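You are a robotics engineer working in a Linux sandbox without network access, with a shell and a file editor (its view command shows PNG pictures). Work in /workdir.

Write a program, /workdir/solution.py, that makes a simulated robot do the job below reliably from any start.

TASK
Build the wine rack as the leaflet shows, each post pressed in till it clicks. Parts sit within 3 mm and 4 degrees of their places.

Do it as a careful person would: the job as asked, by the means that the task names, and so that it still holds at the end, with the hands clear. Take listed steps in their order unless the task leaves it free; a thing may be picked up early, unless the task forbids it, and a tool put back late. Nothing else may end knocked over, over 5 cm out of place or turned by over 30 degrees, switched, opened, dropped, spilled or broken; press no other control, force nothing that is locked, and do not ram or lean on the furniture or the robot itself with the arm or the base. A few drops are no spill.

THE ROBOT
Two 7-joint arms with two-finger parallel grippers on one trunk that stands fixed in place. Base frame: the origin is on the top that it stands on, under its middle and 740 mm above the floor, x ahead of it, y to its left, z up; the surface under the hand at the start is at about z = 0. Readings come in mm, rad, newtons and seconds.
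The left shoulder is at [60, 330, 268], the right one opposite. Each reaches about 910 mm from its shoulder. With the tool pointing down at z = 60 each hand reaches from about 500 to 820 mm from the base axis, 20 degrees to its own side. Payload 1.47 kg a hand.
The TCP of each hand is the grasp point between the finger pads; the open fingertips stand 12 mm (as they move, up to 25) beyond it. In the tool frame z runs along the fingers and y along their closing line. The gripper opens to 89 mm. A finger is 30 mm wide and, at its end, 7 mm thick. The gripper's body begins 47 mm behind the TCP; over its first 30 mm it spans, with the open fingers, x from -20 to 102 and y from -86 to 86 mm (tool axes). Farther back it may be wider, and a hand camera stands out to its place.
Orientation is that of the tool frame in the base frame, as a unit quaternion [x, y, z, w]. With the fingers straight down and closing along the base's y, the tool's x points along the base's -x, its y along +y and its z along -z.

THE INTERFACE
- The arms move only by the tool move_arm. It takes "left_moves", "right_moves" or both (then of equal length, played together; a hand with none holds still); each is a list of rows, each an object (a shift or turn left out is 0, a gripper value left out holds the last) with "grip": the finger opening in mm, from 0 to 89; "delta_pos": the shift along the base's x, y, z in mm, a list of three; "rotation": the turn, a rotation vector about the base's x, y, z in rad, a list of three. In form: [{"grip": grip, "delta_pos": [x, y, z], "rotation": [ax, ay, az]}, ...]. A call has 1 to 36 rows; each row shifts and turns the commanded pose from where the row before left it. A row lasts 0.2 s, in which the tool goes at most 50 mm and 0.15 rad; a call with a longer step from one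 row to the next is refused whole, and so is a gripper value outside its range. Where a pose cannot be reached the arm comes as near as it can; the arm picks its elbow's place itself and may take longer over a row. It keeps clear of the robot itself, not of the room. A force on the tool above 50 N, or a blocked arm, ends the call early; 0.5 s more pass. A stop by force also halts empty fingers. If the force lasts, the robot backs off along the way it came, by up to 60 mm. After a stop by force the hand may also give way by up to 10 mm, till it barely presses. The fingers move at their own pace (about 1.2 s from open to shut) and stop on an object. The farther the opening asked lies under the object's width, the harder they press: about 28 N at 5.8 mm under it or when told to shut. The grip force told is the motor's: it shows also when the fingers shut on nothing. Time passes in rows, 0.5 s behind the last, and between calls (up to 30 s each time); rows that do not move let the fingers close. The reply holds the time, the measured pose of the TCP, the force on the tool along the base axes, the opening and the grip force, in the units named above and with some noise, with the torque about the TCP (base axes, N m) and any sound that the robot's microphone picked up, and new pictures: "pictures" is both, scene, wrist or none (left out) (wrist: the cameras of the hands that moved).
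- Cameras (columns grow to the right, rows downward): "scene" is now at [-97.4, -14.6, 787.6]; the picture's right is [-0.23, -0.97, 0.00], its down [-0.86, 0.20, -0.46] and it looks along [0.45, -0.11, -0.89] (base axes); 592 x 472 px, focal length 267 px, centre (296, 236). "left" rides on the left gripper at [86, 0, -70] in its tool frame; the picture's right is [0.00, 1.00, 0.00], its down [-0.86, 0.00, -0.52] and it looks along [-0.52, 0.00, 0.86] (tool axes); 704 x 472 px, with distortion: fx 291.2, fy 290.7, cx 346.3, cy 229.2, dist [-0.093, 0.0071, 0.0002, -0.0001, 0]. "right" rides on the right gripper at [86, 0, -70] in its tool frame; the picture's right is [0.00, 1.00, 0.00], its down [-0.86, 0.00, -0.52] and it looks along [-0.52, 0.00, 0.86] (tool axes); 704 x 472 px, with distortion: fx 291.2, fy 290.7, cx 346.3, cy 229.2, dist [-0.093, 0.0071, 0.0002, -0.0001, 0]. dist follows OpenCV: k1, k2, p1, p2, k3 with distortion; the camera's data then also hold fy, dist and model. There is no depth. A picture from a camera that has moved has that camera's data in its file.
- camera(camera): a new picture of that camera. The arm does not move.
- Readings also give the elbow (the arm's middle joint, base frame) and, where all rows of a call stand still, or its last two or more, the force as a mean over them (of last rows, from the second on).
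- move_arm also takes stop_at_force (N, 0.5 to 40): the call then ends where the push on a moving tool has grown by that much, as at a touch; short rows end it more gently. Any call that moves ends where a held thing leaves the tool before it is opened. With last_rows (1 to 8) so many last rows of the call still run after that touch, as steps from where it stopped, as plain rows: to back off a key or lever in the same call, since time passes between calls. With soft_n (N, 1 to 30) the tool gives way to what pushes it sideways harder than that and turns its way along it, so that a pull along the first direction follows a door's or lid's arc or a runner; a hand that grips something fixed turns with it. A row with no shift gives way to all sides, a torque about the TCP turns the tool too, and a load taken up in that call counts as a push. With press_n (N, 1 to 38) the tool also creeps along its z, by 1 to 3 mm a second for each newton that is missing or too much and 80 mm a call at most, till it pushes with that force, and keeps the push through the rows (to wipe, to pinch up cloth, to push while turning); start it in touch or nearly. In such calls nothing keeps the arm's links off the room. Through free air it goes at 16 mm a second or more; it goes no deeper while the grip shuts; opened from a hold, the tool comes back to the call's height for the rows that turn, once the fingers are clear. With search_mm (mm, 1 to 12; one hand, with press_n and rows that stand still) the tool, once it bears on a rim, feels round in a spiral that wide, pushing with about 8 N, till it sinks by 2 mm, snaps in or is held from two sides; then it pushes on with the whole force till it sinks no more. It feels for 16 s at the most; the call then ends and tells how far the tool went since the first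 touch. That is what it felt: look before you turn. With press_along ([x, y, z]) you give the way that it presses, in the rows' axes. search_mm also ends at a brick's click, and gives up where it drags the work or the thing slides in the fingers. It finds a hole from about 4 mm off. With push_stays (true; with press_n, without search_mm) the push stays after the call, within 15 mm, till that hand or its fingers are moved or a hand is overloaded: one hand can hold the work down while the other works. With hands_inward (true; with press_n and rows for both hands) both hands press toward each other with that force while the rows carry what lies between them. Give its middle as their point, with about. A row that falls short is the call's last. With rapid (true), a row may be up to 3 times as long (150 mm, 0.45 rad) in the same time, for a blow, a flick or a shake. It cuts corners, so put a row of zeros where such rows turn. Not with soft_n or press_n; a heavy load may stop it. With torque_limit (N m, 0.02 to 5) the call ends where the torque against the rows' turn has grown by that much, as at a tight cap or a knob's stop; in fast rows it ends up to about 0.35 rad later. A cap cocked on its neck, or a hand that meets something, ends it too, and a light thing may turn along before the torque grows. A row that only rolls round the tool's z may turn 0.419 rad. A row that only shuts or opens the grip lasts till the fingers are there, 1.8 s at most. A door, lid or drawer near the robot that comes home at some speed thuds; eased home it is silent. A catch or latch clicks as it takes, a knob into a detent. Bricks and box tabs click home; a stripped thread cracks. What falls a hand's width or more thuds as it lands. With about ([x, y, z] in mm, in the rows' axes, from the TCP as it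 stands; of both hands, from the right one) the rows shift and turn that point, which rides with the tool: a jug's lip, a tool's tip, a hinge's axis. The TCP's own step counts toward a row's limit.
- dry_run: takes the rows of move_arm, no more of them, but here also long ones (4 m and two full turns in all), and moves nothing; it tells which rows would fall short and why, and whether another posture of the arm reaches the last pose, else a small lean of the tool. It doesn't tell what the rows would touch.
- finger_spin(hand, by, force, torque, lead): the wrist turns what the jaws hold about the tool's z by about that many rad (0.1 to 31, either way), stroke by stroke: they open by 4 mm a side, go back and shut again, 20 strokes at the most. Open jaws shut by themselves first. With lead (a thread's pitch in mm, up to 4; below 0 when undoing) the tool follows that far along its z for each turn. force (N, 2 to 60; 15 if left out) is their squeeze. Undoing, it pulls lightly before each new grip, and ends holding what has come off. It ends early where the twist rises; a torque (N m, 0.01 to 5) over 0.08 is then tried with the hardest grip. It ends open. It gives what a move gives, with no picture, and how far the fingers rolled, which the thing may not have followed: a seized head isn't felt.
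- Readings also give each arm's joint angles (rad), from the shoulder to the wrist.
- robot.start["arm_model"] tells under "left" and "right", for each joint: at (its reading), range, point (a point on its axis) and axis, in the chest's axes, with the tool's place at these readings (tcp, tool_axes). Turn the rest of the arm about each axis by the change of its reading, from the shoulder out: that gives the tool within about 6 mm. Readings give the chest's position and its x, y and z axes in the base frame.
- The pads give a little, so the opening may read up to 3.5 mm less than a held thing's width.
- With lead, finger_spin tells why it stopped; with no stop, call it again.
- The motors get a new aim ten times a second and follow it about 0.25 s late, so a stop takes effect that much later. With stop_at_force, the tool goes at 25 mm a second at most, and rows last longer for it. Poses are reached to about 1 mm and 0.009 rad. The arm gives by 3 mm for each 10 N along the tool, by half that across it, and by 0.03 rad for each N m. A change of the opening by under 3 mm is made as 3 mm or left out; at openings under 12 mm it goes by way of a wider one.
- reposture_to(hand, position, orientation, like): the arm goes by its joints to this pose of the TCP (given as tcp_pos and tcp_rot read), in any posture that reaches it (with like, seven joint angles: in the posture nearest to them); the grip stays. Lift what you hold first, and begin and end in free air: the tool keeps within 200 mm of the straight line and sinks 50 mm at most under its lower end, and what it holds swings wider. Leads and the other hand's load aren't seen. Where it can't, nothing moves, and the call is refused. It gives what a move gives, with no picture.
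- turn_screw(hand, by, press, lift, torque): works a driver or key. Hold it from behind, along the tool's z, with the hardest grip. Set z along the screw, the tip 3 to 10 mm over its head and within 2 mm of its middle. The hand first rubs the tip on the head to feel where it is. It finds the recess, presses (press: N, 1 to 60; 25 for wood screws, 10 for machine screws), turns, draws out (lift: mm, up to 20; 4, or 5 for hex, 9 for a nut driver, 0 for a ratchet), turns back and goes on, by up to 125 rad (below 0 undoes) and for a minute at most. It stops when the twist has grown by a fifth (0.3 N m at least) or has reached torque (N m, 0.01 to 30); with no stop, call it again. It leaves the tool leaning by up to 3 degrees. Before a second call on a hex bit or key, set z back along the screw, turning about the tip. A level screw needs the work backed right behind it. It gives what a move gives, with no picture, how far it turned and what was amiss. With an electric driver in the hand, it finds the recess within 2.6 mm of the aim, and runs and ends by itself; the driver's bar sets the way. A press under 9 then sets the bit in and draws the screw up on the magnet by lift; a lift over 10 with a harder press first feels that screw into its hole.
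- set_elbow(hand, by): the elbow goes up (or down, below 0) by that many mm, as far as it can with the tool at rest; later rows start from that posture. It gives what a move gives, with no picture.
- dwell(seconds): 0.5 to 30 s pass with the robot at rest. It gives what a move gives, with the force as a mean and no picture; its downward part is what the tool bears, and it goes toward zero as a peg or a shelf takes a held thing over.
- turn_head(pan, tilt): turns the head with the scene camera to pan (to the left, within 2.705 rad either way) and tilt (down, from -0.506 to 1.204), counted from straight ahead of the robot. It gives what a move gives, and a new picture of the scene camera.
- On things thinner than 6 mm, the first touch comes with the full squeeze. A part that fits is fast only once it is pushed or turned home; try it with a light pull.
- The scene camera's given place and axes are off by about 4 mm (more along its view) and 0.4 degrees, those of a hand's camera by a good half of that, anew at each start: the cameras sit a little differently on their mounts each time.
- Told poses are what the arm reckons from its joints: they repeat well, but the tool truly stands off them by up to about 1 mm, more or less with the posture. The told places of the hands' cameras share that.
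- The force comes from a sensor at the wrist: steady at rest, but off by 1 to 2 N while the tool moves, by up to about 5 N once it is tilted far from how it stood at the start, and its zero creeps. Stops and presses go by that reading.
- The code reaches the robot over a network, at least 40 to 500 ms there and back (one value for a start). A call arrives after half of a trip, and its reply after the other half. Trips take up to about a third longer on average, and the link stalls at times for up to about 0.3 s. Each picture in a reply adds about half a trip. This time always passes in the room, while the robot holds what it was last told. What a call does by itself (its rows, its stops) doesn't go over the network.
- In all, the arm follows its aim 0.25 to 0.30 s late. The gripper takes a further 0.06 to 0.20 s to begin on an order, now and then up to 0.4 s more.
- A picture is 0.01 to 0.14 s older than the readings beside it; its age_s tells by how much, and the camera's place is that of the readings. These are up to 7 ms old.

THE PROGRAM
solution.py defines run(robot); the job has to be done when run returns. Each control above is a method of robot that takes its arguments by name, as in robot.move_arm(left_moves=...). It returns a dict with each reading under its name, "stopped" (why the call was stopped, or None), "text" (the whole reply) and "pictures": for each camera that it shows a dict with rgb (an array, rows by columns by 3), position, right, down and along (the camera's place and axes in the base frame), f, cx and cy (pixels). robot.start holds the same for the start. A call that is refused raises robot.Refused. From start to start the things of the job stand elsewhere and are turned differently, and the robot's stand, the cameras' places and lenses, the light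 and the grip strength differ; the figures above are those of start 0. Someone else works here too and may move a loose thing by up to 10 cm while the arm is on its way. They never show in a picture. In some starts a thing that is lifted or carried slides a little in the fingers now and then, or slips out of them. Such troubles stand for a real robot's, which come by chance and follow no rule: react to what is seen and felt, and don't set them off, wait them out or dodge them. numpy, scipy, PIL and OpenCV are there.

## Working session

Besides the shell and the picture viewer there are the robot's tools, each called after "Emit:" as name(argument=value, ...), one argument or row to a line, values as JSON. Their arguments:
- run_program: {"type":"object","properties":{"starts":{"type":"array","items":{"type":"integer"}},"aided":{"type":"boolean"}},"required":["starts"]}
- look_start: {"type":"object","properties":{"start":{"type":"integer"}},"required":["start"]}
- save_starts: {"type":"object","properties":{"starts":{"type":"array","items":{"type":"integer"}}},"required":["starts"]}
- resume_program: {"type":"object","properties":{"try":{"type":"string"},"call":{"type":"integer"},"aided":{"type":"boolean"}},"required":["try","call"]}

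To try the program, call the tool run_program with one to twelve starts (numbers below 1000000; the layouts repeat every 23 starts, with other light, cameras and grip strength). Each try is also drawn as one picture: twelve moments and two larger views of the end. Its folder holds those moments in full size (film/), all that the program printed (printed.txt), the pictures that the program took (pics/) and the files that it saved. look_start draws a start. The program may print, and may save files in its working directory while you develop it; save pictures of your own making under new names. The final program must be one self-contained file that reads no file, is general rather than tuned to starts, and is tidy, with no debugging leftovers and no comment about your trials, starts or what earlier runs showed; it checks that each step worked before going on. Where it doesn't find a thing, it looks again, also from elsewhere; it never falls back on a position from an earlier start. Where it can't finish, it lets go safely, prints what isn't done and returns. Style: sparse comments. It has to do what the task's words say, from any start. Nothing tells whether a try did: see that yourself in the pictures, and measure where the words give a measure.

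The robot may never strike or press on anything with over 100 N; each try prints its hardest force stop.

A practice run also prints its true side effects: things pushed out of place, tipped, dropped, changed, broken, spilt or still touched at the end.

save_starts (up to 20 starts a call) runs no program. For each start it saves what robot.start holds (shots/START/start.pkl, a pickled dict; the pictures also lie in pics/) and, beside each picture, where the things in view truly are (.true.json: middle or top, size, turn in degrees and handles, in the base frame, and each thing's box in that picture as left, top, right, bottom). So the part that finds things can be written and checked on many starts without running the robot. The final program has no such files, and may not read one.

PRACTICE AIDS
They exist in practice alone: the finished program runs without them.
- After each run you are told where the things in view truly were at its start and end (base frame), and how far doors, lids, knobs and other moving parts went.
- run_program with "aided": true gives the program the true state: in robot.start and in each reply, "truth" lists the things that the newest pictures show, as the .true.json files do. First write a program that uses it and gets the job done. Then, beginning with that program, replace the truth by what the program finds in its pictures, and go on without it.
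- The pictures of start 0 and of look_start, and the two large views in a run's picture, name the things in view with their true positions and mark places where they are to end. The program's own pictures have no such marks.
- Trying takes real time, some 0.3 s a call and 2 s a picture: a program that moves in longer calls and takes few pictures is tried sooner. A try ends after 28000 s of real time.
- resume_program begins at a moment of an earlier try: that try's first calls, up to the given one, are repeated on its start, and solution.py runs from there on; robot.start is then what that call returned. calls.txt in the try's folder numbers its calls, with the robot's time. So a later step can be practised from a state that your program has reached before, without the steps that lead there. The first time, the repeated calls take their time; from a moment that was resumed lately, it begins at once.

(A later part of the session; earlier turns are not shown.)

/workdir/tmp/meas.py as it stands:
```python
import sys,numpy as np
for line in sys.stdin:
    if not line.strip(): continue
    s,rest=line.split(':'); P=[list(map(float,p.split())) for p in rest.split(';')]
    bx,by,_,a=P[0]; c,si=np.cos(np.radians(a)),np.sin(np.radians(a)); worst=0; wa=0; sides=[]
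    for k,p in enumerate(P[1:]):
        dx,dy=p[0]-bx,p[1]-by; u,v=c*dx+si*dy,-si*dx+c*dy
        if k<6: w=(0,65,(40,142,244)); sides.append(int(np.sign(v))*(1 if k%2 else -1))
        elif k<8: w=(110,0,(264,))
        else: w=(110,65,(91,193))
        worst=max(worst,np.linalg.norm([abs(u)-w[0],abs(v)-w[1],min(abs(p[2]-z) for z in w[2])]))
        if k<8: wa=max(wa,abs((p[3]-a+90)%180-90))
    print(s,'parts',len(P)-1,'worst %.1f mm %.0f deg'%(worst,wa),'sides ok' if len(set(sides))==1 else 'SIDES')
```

Emit:
run_program(
  starts=[253,254,255,256,257,258,259,260,261,262,263,264],
)

```text
start 253: the program ran to its end; ended at 651 s after 453 calls; force stops 0; side effects: none; picture: runs/045_start253/film.png
truly, at the start (base frame, mm): wine rack base middle [338.0, -184.0, 18.0], turned 58.0 degrees; neck rail middle [314.0, 33.0, 18.0], turned -2.0 degrees; bottle rail middle [301.0, -393.0, 18.0], turned -1.0 degrees; neck rail middle [92.0, 71.0, 18.0], turned -97.0 degrees; bottle rail middle [182.0, -448.0, 18.0], turned 4.0 degrees; neck rail middle [495.0, 118.0, 18.0], turned -3.0 degrees; bottle rail middle [328.0, -506.0, 18.0], turned 3.0 degrees; top bar middle [279.0, 330.0, 11.0], turned -41.0 degrees; top bar middle [294.0, -710.0, 16.0], turned 132.0 degrees; rack post middle [195.0, 185.0, 51.0], turned -90.0 degrees; rack post middle [260.0, 185.0, 51.0], turned -90.0 degrees; rack post middle [195.0, -565.0, 51.0], turned -90.0 degrees; rack post middle [260.0, -565.0, 51.0], turned -90.0 degrees; rack post middle [325.0, 185.0, 51.0], turned -90.0 degrees; rack post middle [390.0, 185.0, 51.0], turned -90.0 degrees; rack post middle [325.0, -565.0, 51.0], turned -90.0 degrees
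truly, at the end (base frame, mm): wine rack base middle [337.0, -184.0, 18.0], turned 58.0 degrees; neck rail middle [392.0, -218.0, 40.0], turned -122.0 degrees; bottle rail middle [281.0, -150.0, 40.0], turned 58.0 degrees; neck rail middle [392.0, -219.0, 142.0], turned -122.0 degrees; bottle rail middle [281.0, -150.0, 142.0], turned 58.0 degrees; neck rail middle [392.0, -218.0, 244.0], turned -122.0 degrees; bottle rail middle [281.0, -150.0, 244.0], turned 58.0 degrees; top bar middle [394.0, -90.0, 264.0], turned 58.0 degrees; top bar middle [279.0, -278.0, 264.0], turned -122.0 degrees; rack post middle [450.0, -125.0, 193.0], turned -170.0 degrees; rack post middle [339.0, -56.0, 193.0], turned -119.0 degrees; rack post middle [223.0, -243.0, 193.0], turned -2.0 degrees; rack post middle [334.0, -312.0, 193.0], turned -42.0 degrees; rack post middle [450.0, -125.0, 91.0], turned -102.0 degrees; rack post middle [223.0, -243.0, 91.0], turned -157.0 degrees; rack post middle [340.0, -56.0, 91.0], turned -21.0 degrees
The wine rack is built.

start 254: the program ran to its end; ended at 965 s after 552 calls; force stops 0; side effects: none; picture: runs/045_start254/film.png
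truly, at the start (base frame, mm): wine rack base middle [234.0, 81.0, 18.0], turned 93.0 degrees; neck rail middle [414.0, 74.0, 18.0], turned -115.0 degrees; bottle rail middle [242.0, -114.0, 18.0], turned 179.0 degrees; neck rail middle [356.0, 272.0, 18.0], turned -8.0 degrees; bottle rail middle [273.0, -181.0, 18.0], turned -1.0 degrees; neck rail middle [302.0, 379.0, 18.0], turned 3.0 degrees; bottle rail middle [329.0, -254.0, 18.0], turned 5.0 degrees; top bar middle [261.0, 521.0, 19.0], turned -58.0 degrees; top bar middle [370.0, -478.0, 16.0], turned 52.0 degrees; rack post middle [245.0, 435.0, 51.0], turned -90.0 degrees; rack post middle [310.0, 435.0, 51.0], turned -90.0 degrees; rack post middle [245.0, -315.0, 51.0], turned -90.0 degrees; rack post middle [310.0, -315.0, 51.0], turned -90.0 degrees; rack post middle [375.0, 435.0, 51.0], turned -90.0 degrees; rack post middle [440.0, 435.0, 51.0], turned -90.0 degrees; rack post middle [375.0, -315.0, 51.0], turned -90.0 degrees
truly, at the end (base frame, mm): wine rack base middle [234.0, 81.0, 18.0], turned 94.0 degrees; neck rail middle [298.0, 85.0, 40.0], turned -86.0 degrees; bottle rail middle [168.0, 77.0, 40.0], turned -86.0 degrees; neck rail middle [298.0, 85.0, 142.0], turned -86.0 degrees; bottle rail middle [168.0, 78.0, 142.0], turned 94.0 degrees; neck rail middle [298.0, 85.0, 244.0], turned -86.0 degrees; bottle rail middle [168.0, 78.0, 244.0], turned 93.0 degrees; top bar middle [226.0, 191.0, 264.0], turned -87.0 degrees; top bar middle [240.0, -28.0, 264.0], turned -87.0 degrees; rack post middle [175.0, -32.0, 193.0], turned -167.0 degrees; rack post middle [291.0, 195.0, 91.0], turned -141.0 degrees; rack post middle [161.0, 187.0, 91.0], turned 158.0 degrees; rack post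 middle [305.0, -25.0, 193.0], turned -126.0 degrees; rack post middle [305.0, -25.0, 91.0], turned -173.0 degrees; rack post middle [175.0, -32.0, 91.0], turned -176.0 degrees; rack post middle [291.0, 195.0, 193.0], turned -58.0 degrees
Setback: the post slipped out of the right hand.
Setback: the post doesn't sit.
Setback: a top bar is not where it was.
The wine rack is built.

start 255: the program ran to its end; ended at 640 s after 450 calls; force stops 0; side effects: none; picture: runs/045_start255/film.png
truly, at the start (base frame, mm): wine rack base middle [238.0, -95.0, 18.0], turned -26.0 degrees; neck rail middle [595.0, -12.0, 18.0], turned 34.0 degrees; bottle rail middle [349.0, -280.0, 18.0], turned -8.0 degrees; neck rail middle [319.0, 180.0, 18.0], turned 155.0 degrees; bottle rail middle [349.0, -356.0, 18.0], turned -1.0 degrees; neck rail middle [365.0, 440.0, 18.0], turned 9.0 degrees; bottle rail middle [301.0, -409.0, 18.0], turned -2.0 degrees; top bar middle [546.0, 265.0, 16.0], turned 114.0 degrees; top bar middle [430.0, -624.0, 16.0], turned 115.0 degrees; rack post middle [245.0, 285.0, 51.0], turned -90.0 degrees; rack post middle [310.0, 285.0, 51.0], turned -90.0 degrees; rack post middle [245.0, -465.0, 51.0], turned -90.0 degrees; rack post middle [310.0, -465.0, 51.0], turned -90.0 degrees; rack post middle [375.0, 285.0, 51.0], turned -90.0 degrees; rack post middle [440.0, 285.0, 51.0], turned -90.0 degrees; rack post middle [375.0, -465.0, 51.0], turned -90.0 degrees
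truly, at the end (base frame, mm): wine rack base middle [238.0, -96.0, 18.0], turned -26.0 degrees; neck rail middle [267.0, -37.0, 142.0], turned -26.0 degrees; bottle rail middle [211.0, -154.0, 142.0], turned -26.0 degrees; neck rail middle [267.0, -37.0, 40.0], turned -26.0 degrees; bottle rail middle [210.0, -154.0, 40.0], turned -26.0 degrees; neck rail middle [268.0, -37.0, 244.0], turned -26.0 degrees; bottle rail middle [212.0, -154.0, 244.0], turned -26.0 degrees; top bar middle [339.0, -143.0, 264.0], turned -26.0 degrees; top bar middle [141.0, -47.0, 264.0], turned 155.0 degrees; rack post middle [112.0, -106.0, 193.0], turned -74.0 degrees; rack post middle [168.0, 11.0, 193.0], turned -139.0 degrees; rack post middle [112.0, -106.0, 91.0], turned 0.0 degrees; rack post middle [168.0, 11.0, 91.0], turned 10.0 degrees; rack post middle [366.0, -84.0, 193.0], turned -109.0 degrees; rack post middle [310.0, -202.0, 193.0], turned -137.0 degrees; rack post middle [309.0, -202.0, 91.0], turned -14.0 degrees
The wine rack is built.

start 256: the program ran to its end; ended at 782 s after 462 calls; force stops 0; side effects: none; picture: runs/045_start256/film.png
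truly, at the start (base frame, mm): wine rack base middle [261.0, 117.0, 18.0], turned -10.0 degrees; neck rail middle [335.0, 274.0, 18.0], turned 0.0 degrees; bottle rail middle [373.0, -117.0, 18.0], turned -34.0 degrees; neck rail middle [384.0, 321.0, 18.0], turned -2.0 degrees; bottle rail middle [517.0, -203.0, 18.0], turned -92.0 degrees; neck rail middle [310.0, 378.0, 18.0], turned 2.0 degrees; bottle rail middle [291.0, -249.0, 18.0], turned 8.0 degrees; top bar middle [183.0, 528.0, 16.0], turned 110.0 degrees; top bar middle [429.0, -439.0, 11.0], turned 105.0 degrees; rack post middle [245.0, 435.0, 51.0], turned -90.0 degrees; rack post middle [310.0, 435.0, 51.0], turned -90.0 degrees; rack post middle [245.0, -315.0, 51.0], turned -90.0 degrees; rack post middle [310.0, -315.0, 51.0], turned -90.0 degrees; rack post middle [375.0, 435.0, 51.0], turned -90.0 degrees; rack post middle [440.0, 435.0, 51.0], turned -90.0 degrees; rack post middle [375.0, -315.0, 51.0], turned -90.0 degrees
truly, at the end (base frame, mm): wine rack base middle [261.0, 117.0, 18.0], turned -10.0 degrees; neck rail middle [273.0, 181.0, 40.0], turned -10.0 degrees; bottle rail middle [249.0, 53.0, 40.0], turned -10.0 degrees; neck rail middle [273.0, 181.0, 142.0], turned -10.0 degrees; bottle rail middle [249.0, 53.0, 142.0], turned -10.0 degrees; neck rail middle [274.0, 181.0, 244.0], turned -10.0 degrees; bottle rail middle [249.0, 53.0, 244.0], turned -10.0 degrees; top bar middle [369.0, 98.0, 264.0], turned -11.0 degrees; top bar middle [153.0, 137.0, 264.0], turned 169.0 degrees; rack post middle [141.0, 73.0, 193.0], turned -162.0 degrees; rack post middle [141.0, 73.0, 91.0], turned -180.0 degrees; rack post middle [165.0, 201.0, 91.0], turned 178.0 degrees; rack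 post middle [357.0, 34.0, 193.0], turned -93.0 degrees; rack post middle [381.0, 161.0, 91.0], turned -132.0 degrees; rack post middle [358.0, 34.0, 91.0], turned -138.0 degrees; rack post middle [382.0, 161.0, 193.0], turned -47.0 degrees
The wine rack is built.

start 257: the program ran to its end; ended at 816 s after 440 calls; force stops 0; side effects: none; picture: runs/045_start257/film.png
truly, at the start (base frame, mm): wine rack base middle [338.0, 130.0, 18.0], turned -73.0 degrees; neck rail middle [290.0, 331.0, 18.0], turned 3.0 degrees; bottle rail middle [142.0, 119.0, 18.0], turned 76.0 degrees; neck rail middle [333.0, 382.0, 18.0], turned 3.0 degrees; bottle rail middle [359.0, -123.0, 18.0], turned 4.0 degrees; neck rail middle [208.0, 448.0, 18.0], turned 1.0 degrees; bottle rail middle [136.0, -151.0, 18.0], turned 95.0 degrees; top bar middle [410.0, 668.0, 16.0], turned 99.0 degrees; top bar middle [335.0, -373.0, 16.0], turned 99.0 degrees; rack post middle [245.0, 535.0, 51.0], turned -90.0 degrees; rack post middle [310.0, 535.0, 51.0], turned -90.0 degrees; rack post middle [245.0, -215.0, 51.0], turned -90.0 degrees; rack post middle [310.0, -215.0, 51.0], turned -90.0 degrees; rack post middle [375.0, 535.0, 51.0], turned -90.0 degrees; rack post middle [440.0, 535.0, 51.0], turned -90.0 degrees; rack post middle [375.0, -215.0, 51.0], turned -90.0 degrees
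truly, at the end (base frame, mm): wine rack base middle [331.0, 129.0, 18.0], turned -75.0 degrees; neck rail middle [394.0, 145.0, 142.0], turned 104.0 degrees; bottle rail middle [268.0, 112.0, 40.0], turned 105.0 degrees; neck rail middle [394.0, 145.0, 40.0], turned -76.0 degrees; bottle rail middle [268.0, 112.0, 142.0], turned 105.0 degrees; neck rail middle [394.0, 145.0, 244.0], turned -76.0 degrees; bottle rail middle [268.0, 112.0, 244.0], turned 105.0 degrees; top bar middle [359.0, 22.0, 264.0], turned -76.0 degrees; top bar middle [303.0, 235.0, 264.0], turned -76.0 degrees; rack post middle [296.0, 6.0, 193.0], turned 164.0 degrees; rack post middle [421.0, 38.0, 193.0], turned 144.0 degrees; rack post middle [241.0, 219.0, 91.0], turned -70.0 degrees; rack post middle [367.0, 251.0, 193.0], turned -142.0 degrees; rack post middle [240.0, 218.0, 193.0], turned -157.0 degrees; rack post middle [367.0, 251.0, 91.0], turned -58.0 degrees; rack post middle [296.0, 6.0, 91.0], turned -86.0 degrees
The wine rack is built.

start 258: the program ran to its end; ended at 1042 s after 662 calls; force stops 0; side effects: none; picture: runs/045_start258/film.png
truly, at the start (base frame, mm): wine rack base middle [280.0, 85.0, 18.0], turned -69.0 degrees; neck rail middle [528.0, 151.0, 18.0], turned -57.0 degrees; bottle rail middle [262.0, -107.0, 18.0], turned -1.0 degrees; neck rail middle [357.0, 580.0, 18.0], turned 158.0 degrees; bottle rail middle [237.0, -200.0, 18.0], turned -1.0 degrees; neck rail middle [601.0, 363.0, 18.0], turned 171.0 degrees; bottle rail middle [302.0, -265.0, 18.0], turned -5.0 degrees; top bar middle [343.0, 495.0, 20.0], turned -90.0 degrees; top bar middle [269.0, -436.0, 11.0], turned -60.0 degrees; rack post middle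 [245.0, 435.0, 51.0], turned -90.0 degrees; rack post middle [310.0, 435.0, 51.0], turned -90.0 degrees; rack post middle [245.0, -315.0, 51.0], turned -90.0 degrees; rack post middle [310.0, -315.0, 51.0], turned -90.0 degrees; rack post middle [375.0, 435.0, 51.0], turned -90.0 degrees; rack post middle [440.0, 435.0, 51.0], turned -90.0 degrees; rack post middle [375.0, -315.0, 51.0], turned -90.0 degrees
truly, at the end (base frame, mm): wine rack base middle [281.0, 86.0, 18.0], turned -68.0 degrees; neck rail middle [341.0, 111.0, 40.0], turned -68.0 degrees; bottle rail middle [220.0, 62.0, 40.0], turned -68.0 degrees; neck rail middle [340.0, 111.0, 142.0], turned 113.0 degrees; bottle rail middle [220.0, 62.0, 142.0], turned 112.0 degrees; neck rail middle [340.0, 111.0, 244.0], turned 113.0 degrees; bottle rail middle [220.0, 63.0, 244.0], turned 112.0 degrees; top bar middle [238.0, 189.0, 264.0], turned -68.0 degrees; top bar middle [322.0, -14.0, 264.0], turned 112.0 degrees; rack post middle [178.0, 164.0, 193.0], turned -161.0 degrees; rack post middle [262.0, -39.0, 193.0], turned -152.0 degrees; rack post middle [178.0, 164.0, 91.0], turned -44.0 degrees; rack post middle [383.0, 10.0, 193.0], turned -100.0 degrees; rack post middle [262.0, -40.0, 91.0], turned -60.0 degrees; rack post middle [382.0, 9.0, 91.0], turned -44.0 degrees
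Setback: the neck rail slipped out of the left hand.
Setback: the top bar slipped out of the left hand.
Setback: the top bar slipped out of the left hand.
Setback: the top bar has moved.
Setback: the fingers missed the top bar.
The wine rack is built.

start 259: the program ran to its end; ended at 773 s after 452 calls; force stops 0; side effects: none; picture: runs/045_start259/film.png
truly, at the start (base frame, mm): wine rack base middle [471.0, 110.0, 18.0], turned 179.0 degrees; neck rail middle [331.0, 245.0, 18.0], turned 6.0 degrees; bottle rail middle [382.0, -90.0, 18.0], turned 164.0 degrees; neck rail middle [306.0, 337.0, 18.0], turned -164.0 degrees; bottle rail middle [356.0, -176.0, 18.0], turned 178.0 degrees; neck rail middle [551.0, 350.0, 18.0], turned 62.0 degrees; bottle rail middle [314.0, -251.0, 18.0], turned -3.0 degrees; top bar middle [381.0, 575.0, 16.0], turned 107.0 degrees; top bar middle [324.0, -459.0, 18.0], turned -28.0 degrees; rack post middle [245.0, 435.0, 51.0], turned -90.0 degrees; rack post middle [310.0, 435.0, 51.0], turned -90.0 degrees; rack post middle [245.0, -315.0, 51.0], turned -90.0 degrees; rack post middle [310.0, -315.0, 51.0], turned -90.0 degrees; rack post middle [375.0, 435.0, 51.0], turned -90.0 degrees; rack post middle [440.0, 435.0, 51.0], turned -90.0 degrees; rack post middle [375.0, -315.0, 51.0], turned -90.0 degrees
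truly, at the end (base frame, mm): wine rack base middle [471.0, 110.0, 18.0], turned 179.0 degrees; neck rail middle [469.0, 45.0, 40.0], turned -1.0 degrees; bottle rail middle [472.0, 175.0, 40.0], turned 179.0 degrees; neck rail middle [469.0, 45.0, 142.0], turned 179.0 degrees; bottle rail middle [472.0, 175.0, 142.0], turned 179.0 degrees; neck rail middle [468.0, 45.0, 244.0], turned -1.0 degrees; bottle rail middle [472.0, 175.0, 244.0], turned -1.0 degrees; top bar middle [360.0, 113.0, 264.0], turned -1.0 degrees; top bar middle [580.0, 107.0, 264.0], turned -1.0 degrees; rack post middle [582.0, 173.0, 193.0], turned -153.0 degrees; rack post middle [579.0, 42.0, 193.0], turned -143.0 degrees; rack post middle [582.0, 173.0, 91.0], turned -24.0 degrees; rack post middle [359.0, 48.0, 193.0], turned 18.0 degrees; rack post middle [362.0, 177.0, 193.0], turned -130.0 degrees; rack post middle [579.0, 42.0, 91.0], turned -125.0 degrees; rack post middle [362.0, 177.0, 91.0], turned -14.0 degrees
Setback: a bottle rail is not where it was.
The wine rack is built.

start 260: the program ran to its end; ended at 666 s after 443 calls; force stops 0; side effects: none; picture: runs/045_start260/film.png
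truly, at the start (base frame, mm): wine rack base middle [206.0, -84.0, 18.0], turned 67.0 degrees; neck rail middle [414.0, -1.0, 18.0], turned 93.0 degrees; bottle rail middle [483.0, 37.0, 18.0], turned -81.0 degrees; neck rail middle [221.0, 174.0, 18.0], turned 180.0 degrees; bottle rail middle [340.0, -285.0, 18.0], turned -8.0 degrees; neck rail middle [471.0, 263.0, 18.0], turned 12.0 degrees; bottle rail middle [416.0, -356.0, 18.0], turned 179.0 degrees; top bar middle [401.0, 495.0, 16.0], turned 70.0 degrees; top bar middle [343.0, -475.0, 20.0], turned -90.0 degrees; rack post middle [245.0, 335.0, 51.0], turned -90.0 degrees; rack post middle [310.0, 335.0, 51.0], turned -90.0 degrees; rack post middle [245.0, -415.0, 51.0], turned -90.0 degrees; rack post middle [310.0, -415.0, 51.0], turned -90.0 degrees; rack post middle [375.0, 335.0, 51.0], turned -90.0 degrees; rack post middle [440.0, 335.0, 51.0], turned -90.0 degrees; rack post middle [375.0, -415.0, 51.0], turned -90.0 degrees
truly, at the end (base frame, mm): wine rack base middle [206.0, -84.0, 18.0], turned 67.0 degrees; neck rail middle [265.0, -109.0, 40.0], turned 67.0 degrees; bottle rail middle [146.0, -59.0, 142.0], turned -113.0 degrees; neck rail middle [266.0, -109.0, 142.0], turned 67.0 degrees; bottle rail middle [146.0, -59.0, 40.0], turned 67.0 degrees; neck rail middle [266.0, -108.0, 244.0], turned -113.0 degrees; bottle rail middle [146.0, -59.0, 244.0], turned -113.0 degrees; top bar middle [162.0, -185.0, 264.0], turned 68.0 degrees; top bar middle [248.0, 17.0, 264.0], turned 68.0 degrees; rack post middle [309.0, -8.0, 193.0], turned -167.0 degrees; rack post middle [103.0, -160.0, 193.0], turned -78.0 degrees; rack post middle [188.0, 42.0, 193.0], turned 3.0 degrees;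 rack post middle [189.0, 42.0, 91.0], turned 11.0 degrees; rack post middle [222.0, -210.0, 193.0], turned -169.0 degrees; rack post middle [223.0, -211.0, 91.0], turned -166.0 degrees; rack post middle [308.0, -8.0, 91.0], turned -10.0 degrees
The wine rack is built.

start 261: the program ran to its end; ended at 694 s after 442 calls; force stops 0; side effects: none; picture: runs/045_start261/film.png
truly, at the start (base frame, mm): wine rack base middle [296.0, 175.0, 18.0], turned 175.0 degrees; neck rail middle [317.0, 336.0, 18.0], turned 11.0 degrees; bottle rail middle [351.0, -12.0, 18.0], turned 15.0 degrees; neck rail middle [245.0, 411.0, 18.0], turned -7.0 degrees; bottle rail middle [120.0, -83.0, 18.0], turned 73.0 degrees; neck rail middle [297.0, 472.0, 18.0], turned -1.0 degrees; bottle rail middle [354.0, -116.0, 18.0], turned 11.0 degrees; top bar middle [343.0, 595.0, 20.0], turned -90.0 degrees; top bar middle [323.0, -341.0, 16.0], turned 104.0 degrees; rack post middle [245.0, 535.0, 51.0], turned -90.0 degrees; rack post middle [310.0, 535.0, 51.0], turned -90.0 degrees; rack post middle [245.0, -215.0, 51.0], turned -90.0 degrees; rack post middle [310.0, -215.0, 51.0], turned -90.0 degrees; rack post middle [375.0, 535.0, 51.0], turned -90.0 degrees; rack post middle [440.0, 535.0, 51.0], turned -90.0 degrees; rack post middle [375.0, -215.0, 51.0], turned -90.0 degrees
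truly, at the end (base frame, mm): wine rack base middle [296.0, 175.0, 18.0], turned 175.0 degrees; neck rail middle [302.0, 240.0, 40.0], turned -5.0 degrees; bottle rail middle [290.0, 110.0, 40.0], turned -5.0 degrees; neck rail middle [302.0, 240.0, 142.0], turned -5.0 degrees; bottle rail middle [291.0, 111.0, 142.0], turned 175.0 degrees; neck rail middle [302.0, 240.0, 244.0], turned -4.0 degrees; bottle rail middle [291.0, 111.0, 244.0], turned -5.0 degrees; top bar middle [406.0, 167.0, 264.0], turned 175.0 degrees; top bar middle [186.0, 184.0, 264.0], turned 175.0 degrees; rack post middle [400.0, 101.0, 91.0], turned -170.0 degrees; rack post middle [192.0, 249.0, 91.0], turned -109.0 degrees; rack post middle [411.0, 231.0, 91.0], turned -36.0 degrees; rack post middle [181.0, 120.0, 193.0], turned -84.0 degrees; rack post middle [181.0, 120.0, 91.0], turned 176.0 degrees; rack post middle [412.0, 231.0, 193.0], turned -130.0 degrees; rack post middle [193.0, 249.0, 193.0], turned -43.0 degrees
The wine rack is built.

start 262: the program ran to its end; ended at 879 s after 522 calls; force stops 0; side effects: none; picture: runs/045_start262/film.png
truly, at the start (base frame, mm): wine rack base middle [257.0, -35.0, 18.0], turned -134.0 degrees; neck rail middle [267.0, 163.0, 18.0], turned -5.0 degrees; bottle rail middle [305.0, -238.0, 18.0], turned -4.0 degrees; neck rail middle [350.0, 212.0, 18.0], turned 0.0 degrees; bottle rail middle [353.0, -305.0, 18.0], turned 0.0 degrees; neck rail middle [315.0, 262.0, 18.0], turned -3.0 degrees; bottle rail middle [389.0, -361.0, 18.0], turned 0.0 degrees; top bar middle [602.0, 269.0, 16.0], turned 30.0 degrees; top bar middle [371.0, -581.0, 16.0], turned -50.0 degrees; rack post middle [245.0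, 335.0, 51.0], turned -90.0 degrees; rack post middle [310.0, 335.0, 51.0], turned -90.0 degrees; rack post middle [245.0, -415.0, 51.0], turned -90.0 degrees; rack post middle [310.0, -415.0, 51.0], turned -90.0 degrees; rack post middle [375.0, 335.0, 51.0], turned -90.0 degrees; rack post middle [440.0, 335.0, 51.0], turned -90.0 degrees; rack post middle [375.0, -415.0, 51.0], turned -90.0 degrees
truly, at the end (base frame, mm): wine rack base middle [255.0, -45.0, 18.0], turned -134.0 degrees; neck rail middle [302.0, -90.0, 40.0], turned -134.0 degrees; bottle rail middle [209.0, 1.0, 142.0], turned 45.0 degrees; neck rail middle [302.0, -90.0, 142.0], turned 46.0 degrees; bottle rail middle [209.0, 1.0, 40.0], turned 46.0 degrees; neck rail middle [303.0, -90.0, 244.0], turned 45.0 degrees; bottle rail middle [209.0, 1.0, 244.0], turned 45.0 degrees; top bar middle [179.0, -123.0, 264.0], turned -134.0 degrees; top bar middle [333.0, 34.0, 264.0], turned -135.0 degrees; rack post middle [379.0, -12.0, 193.0], turned -147.0 degrees; rack post middle [225.0, -169.0, 193.0], turned -168.0 degrees; rack post middle [286.0, 80.0, 193.0], turned -13.0 degrees; rack post middle [379.0, -12.0, 91.0], turned -10.0 degrees; rack post middle [286.0, 80.0, 91.0], turned -139.0 degrees; rack post middle [132.0, -77.0, 193.0], turned 173.0 degrees; rack post middle [132.0, -78.0, 91.0], turned 20.0 degrees
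Setback: the neck rail slipped out of the right hand.
Setback: the neck rail slipped out of the left hand.
The wine rack is built.

start 263: the program ran to its end; ended at 796 s after 479 calls; force stops 0; side effects: none; picture: runs/045_start263/film.png
truly, at the start (base frame, mm): wine rack base middle [389.0, 255.0, 18.0], turned -3.0 degrees; neck rail middle [436.0, 404.0, 18.0], turned -177.0 degrees; bottle rail middle [319.0, -94.0, 18.0], turned -4.0 degrees; neck rail middle [190.0, 85.0, 18.0], turned 91.0 degrees; bottle rail middle [300.0, -142.0, 18.0], turned 0.0 degrees; neck rail middle [45.0, 513.0, 18.0], turned -53.0 degrees; bottle rail middle [319.0, -197.0, 18.0], turned 1.0 degrees; top bar middle [322.0, 629.0, 18.0], turned -27.0 degrees; top bar middle [292.0, -325.0, 20.0], turned -90.0 degrees; rack post middle [195.0, 485.0, 51.0], turned -90.0 degrees; rack post middle [260.0, 485.0, 51.0], turned -90.0 degrees; rack post middle [195.0, -265.0, 51.0], turned -90.0 degrees; rack post middle [260.0, -265.0, 51.0], turned -90.0 degrees; rack post middle [325.0, 485.0, 51.0], turned -90.0 degrees; rack post middle [390.0, 485.0, 51.0], turned -90.0 degrees; rack post middle [325.0, -265.0, 51.0], turned -90.0 degrees
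truly, at the end (base frame, mm): wine rack base middle [389.0, 255.0, 18.0], turned -3.0 degrees; neck rail middle [385.0, 190.0, 142.0], turned 177.0 degrees; bottle rail middle [392.0, 320.0, 142.0], turned -3.0 degrees; neck rail middle [385.0, 190.0, 40.0], turned -3.0 degrees; bottle rail middle [392.0, 320.0, 40.0], turned 177.0 degrees; neck rail middle [385.0, 190.0, 244.0], turned 177.0 degrees; bottle rail middle [392.0, 320.0, 244.0], turned -3.0 degrees; top bar middle [279.0, 261.0, 264.0], turned 177.0 degrees; top bar middle [498.0, 248.0, 264.0], turned -3.0 degrees; rack post middle [502.0, 314.0, 193.0], turned -151.0 degrees; rack post middle [282.0, 326.0, 193.0], turned -138.0 degrees; rack post middle [495.0, 184.0, 193.0], turned -71.0 degrees; rack post middle [282.0, 326.0, 91.0], turned -10.0 degrees; rack post middle [495.0, 184.0, 91.0], turned -147.0 degrees; rack post middle [502.0, 314.0, 91.0], turned -150.0 degrees; rack post middle [275.0, 196.0, 91.0], turned -68.0 degrees
Setback: the bottle rail slipped out of the left hand.
The wine rack is built.

start 264: the program ran to its end; ended at 764 s after 491 calls; force stops 0; side effects: none; picture: runs/045_start264/film.png
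truly, at the start (base frame, mm): wine rack base middle [405.0, 136.0, 18.0], turned 92.0 degrees; neck rail middle [292.0, 316.0, 18.0], turned -176.0 degrees; bottle rail middle [248.0, 13.0, 18.0], turned -91.0 degrees; neck rail middle [288.0, 397.0, 18.0], turned -9.0 degrees; bottle rail middle [134.0, -98.0, 18.0], turned 110.0 degrees; neck rail middle [315.0, 466.0, 18.0], turned -2.0 degrees; bottle rail middle [502.0, -281.0, 18.0], turned -85.0 degrees; top bar middle [354.0, 693.0, 16.0], turned 91.0 degrees; top bar middle [306.0, -364.0, 16.0], turned 100.0 degrees; rack post middle [245.0, 535.0, 51.0], turned -90.0 degrees; rack post middle [310.0, 535.0, 51.0], turned -90.0 degrees; rack post middle [245.0, -215.0, 51.0], turned -90.0 degrees; rack post middle [310.0, -215.0, 51.0], turned -90.0 degrees; rack post middle [375.0, 535.0, 51.0], turned -90.0 degrees; rack post middle [440.0, 535.0, 51.0], turned -90.0 degrees; rack post middle [375.0, -215.0, 51.0], turned -90.0 degrees
truly, at the end (base frame, mm): wine rack base middle [405.0, 136.0, 18.0], turned 92.0 degrees; neck rail middle [470.0, 138.0, 40.0], turned 92.0 degrees; bottle rail middle [340.0, 133.0, 40.0], turned -88.0 degrees; neck rail middle [470.0, 138.0, 142.0], turned -87.0 degrees; bottle rail middle [340.0, 134.0, 142.0], turned 92.0 degrees; neck rail middle [470.0, 137.0, 244.0], turned -87.0 degrees; bottle rail middle [340.0, 133.0, 244.0], turned -88.0 degrees; top bar middle [410.0, 26.0, 264.0], turned -88.0 degrees; top bar middle [399.0, 245.0, 264.0], turned -88.0 degrees; rack post middle [344.0, 23.0, 91.0], turned -144.0 degrees; rack post middle [466.0, 248.0, 91.0], turned -117.0 degrees; rack post middle [335.0, 243.0, 193.0], turned -40.0 degrees; rack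 post middle [465.0, 247.0, 193.0], turned -38.0 degrees; rack post middle [336.0, 243.0, 91.0], turned -150.0 degrees; rack post middle [475.0, 28.0, 193.0], turned -148.0 degrees; rack post middle [344.0, 24.0, 193.0], turned -87.0 degrees
Setback: the bottle rail slipped out of the right hand.
Setback: the neck rail slipped out of the left hand.
The wine rack is built.
```

```bash
cd /workdir; cp solution.py tmp/solution_final_045.py; python tmp/meas.py <<'EOF'
253:337 -184 18 58;392 -218 40 -122;281 -150 40 58;392 -219 142 -122;281 -150 142 58;392 -218 244 -122;281 -150 244 58;394 -90 264 58;279 -278 264 -122;450 -125 193;339 -56 193;223 -243 193;334 -312 193;450 -125 91;223 -243 91;340 -56 91
254:234 81 18 94;298 85 40 -86;168 77 40 -86;298 85 142 -86;168 78 142 94;298 85 244 -86;168 78 244 93;226 191 264 -87;240 -28 264 -87;175 -32 193;291 195 91;161 187 91;305 -25 193;305 -25 91;175 -32 91;291 195 193
255:238 -96 18 -26;267 -37 142 -26;211 -154 142 -26;267 -37 40 -26;210 -154 40 -26;268 -37 244 -26;212 -154 244 -26;339 -143 264 -26;141 -47 264 155;112 -106 193;168 11 193;112 -106 91;168 11 91;366 -84 193;310 -202 193;309 -202 91
256:261 117 18 -10;273 181 40 -10;249 53 40 -10;273 181 142 -10;249 53 142 -10;274 181 244 -10;249 53 244 -10;369 98 264 -11;153 137 264 169;141 73 193;141 73 91;165 201 91;357 34 193;381 161 91;358 34 91;382 161 193
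257:331 129 18 -75;394 145 142 104;268 112 40 105;394 145 40 -76;268 112 142 105;394 145 244 -76;268 112 244 105;359 22 264 -76;303 235 264 -76;296 6 193;421 38 193;241 219 91;367 251 193;240 218 193;367 251 91;296 6 91
258:281 86 18 -68;341 111 40 -68;220 62 40 -68;340 111 142 113;220 62 142 112;340 111 244 113;220 63 244 112;238 189 264 -68;322 -14 264 112;178 164 193;262 -39 193;178 164 91;383 10 193;262 -40 91;382 9 91
259:471 110 18 179;469 45 40 -1;472 175 40 179;469 45 142 179;472 175 142 179;468 45 244 -1;472 175 244 -1;360 113 264 -1;580 107 264 -1;582 173 193;579 42 193;582 173 91;359 48 193;362 177 193;579 42 91;362 177 91
260:206 -84 18 67;265 -109 40 67;146 -59 142 -113;266 -109 142 67;146 -59 40 67;266 -108 244 -113;146 -59 244 -113;162 -185 264 68;248 17 264 68;309 -8 193;103 -160 193;188 42 193;189 42 91;222 -210 193;223 -211 91;308 -8 91
261:296 175 18 175;302 240 40 -5;290 110 40 -5;302 240 142 -5;291 111 142 175;302 240 244 -4;291 111 244 -5;406 167 264 175;186 184 264 175;400 101 91;192 249 91;411 231 91;181 120 193;181 120 91;412 231 193;193 249 193
262:255 -45 18 -134;302 -90 40 -134;209 1 142 45;302 -90 142 46;209 1 40 46;303 -90 244 45;209 1 244 45;179 -123 264 -134;333 34 264 -135;379 -12 193;225 -169 193;286 80 193;379 -12 91;286 80 91;132 -77 193;132 -78 91
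263:389 255 18 -3;385 190 142 177;392 320 142 -3;385 190 40 -3;392 320 40 177;385 190 244 177;392 320 244 -3;279 261 264 177;498 248 264 -3;502 314 193;282 326 193;495 184 193;282 326 91;495 184 91;502 314 91;275 196 91
264:405 136 18 92;470 138 40 92;340 133 40 -88;470 138 142 -87;340 134 142 92;470 137 244 -87;340 133 244 -88;410 26 264 -88;399 245 264 -88;344 23 91;466 248 91;335 243 193;465 247 193;336 243 91;475 28 193;344 24 193
EOF
```

```text
253 parts 15 worst 1.5 mm 0 deg sides ok
254 parts 15 worst 2.2 mm 1 deg sides ok
255 parts 15 worst 2.5 mm 1 deg sides ok
256 parts 15 worst 1.7 mm 1 deg sides ok
257 parts 15 worst 2.0 mm 1 deg sides ok
258 parts 14 worst 2.1 mm 1 deg sides ok
259 parts 15 worst 1.9 mm 0 deg sides ok
260 parts 15 worst 1.4 mm 1 deg sides ok
261 parts 15 worst 1.6 mm 1 deg sides ok
262 parts 15 worst 2.0 mm 1 deg sides ok
263 parts 15 worst 1.5 mm 0 deg sides ok
264 parts 15 worst 2.4 mm 1 deg sides ok
```

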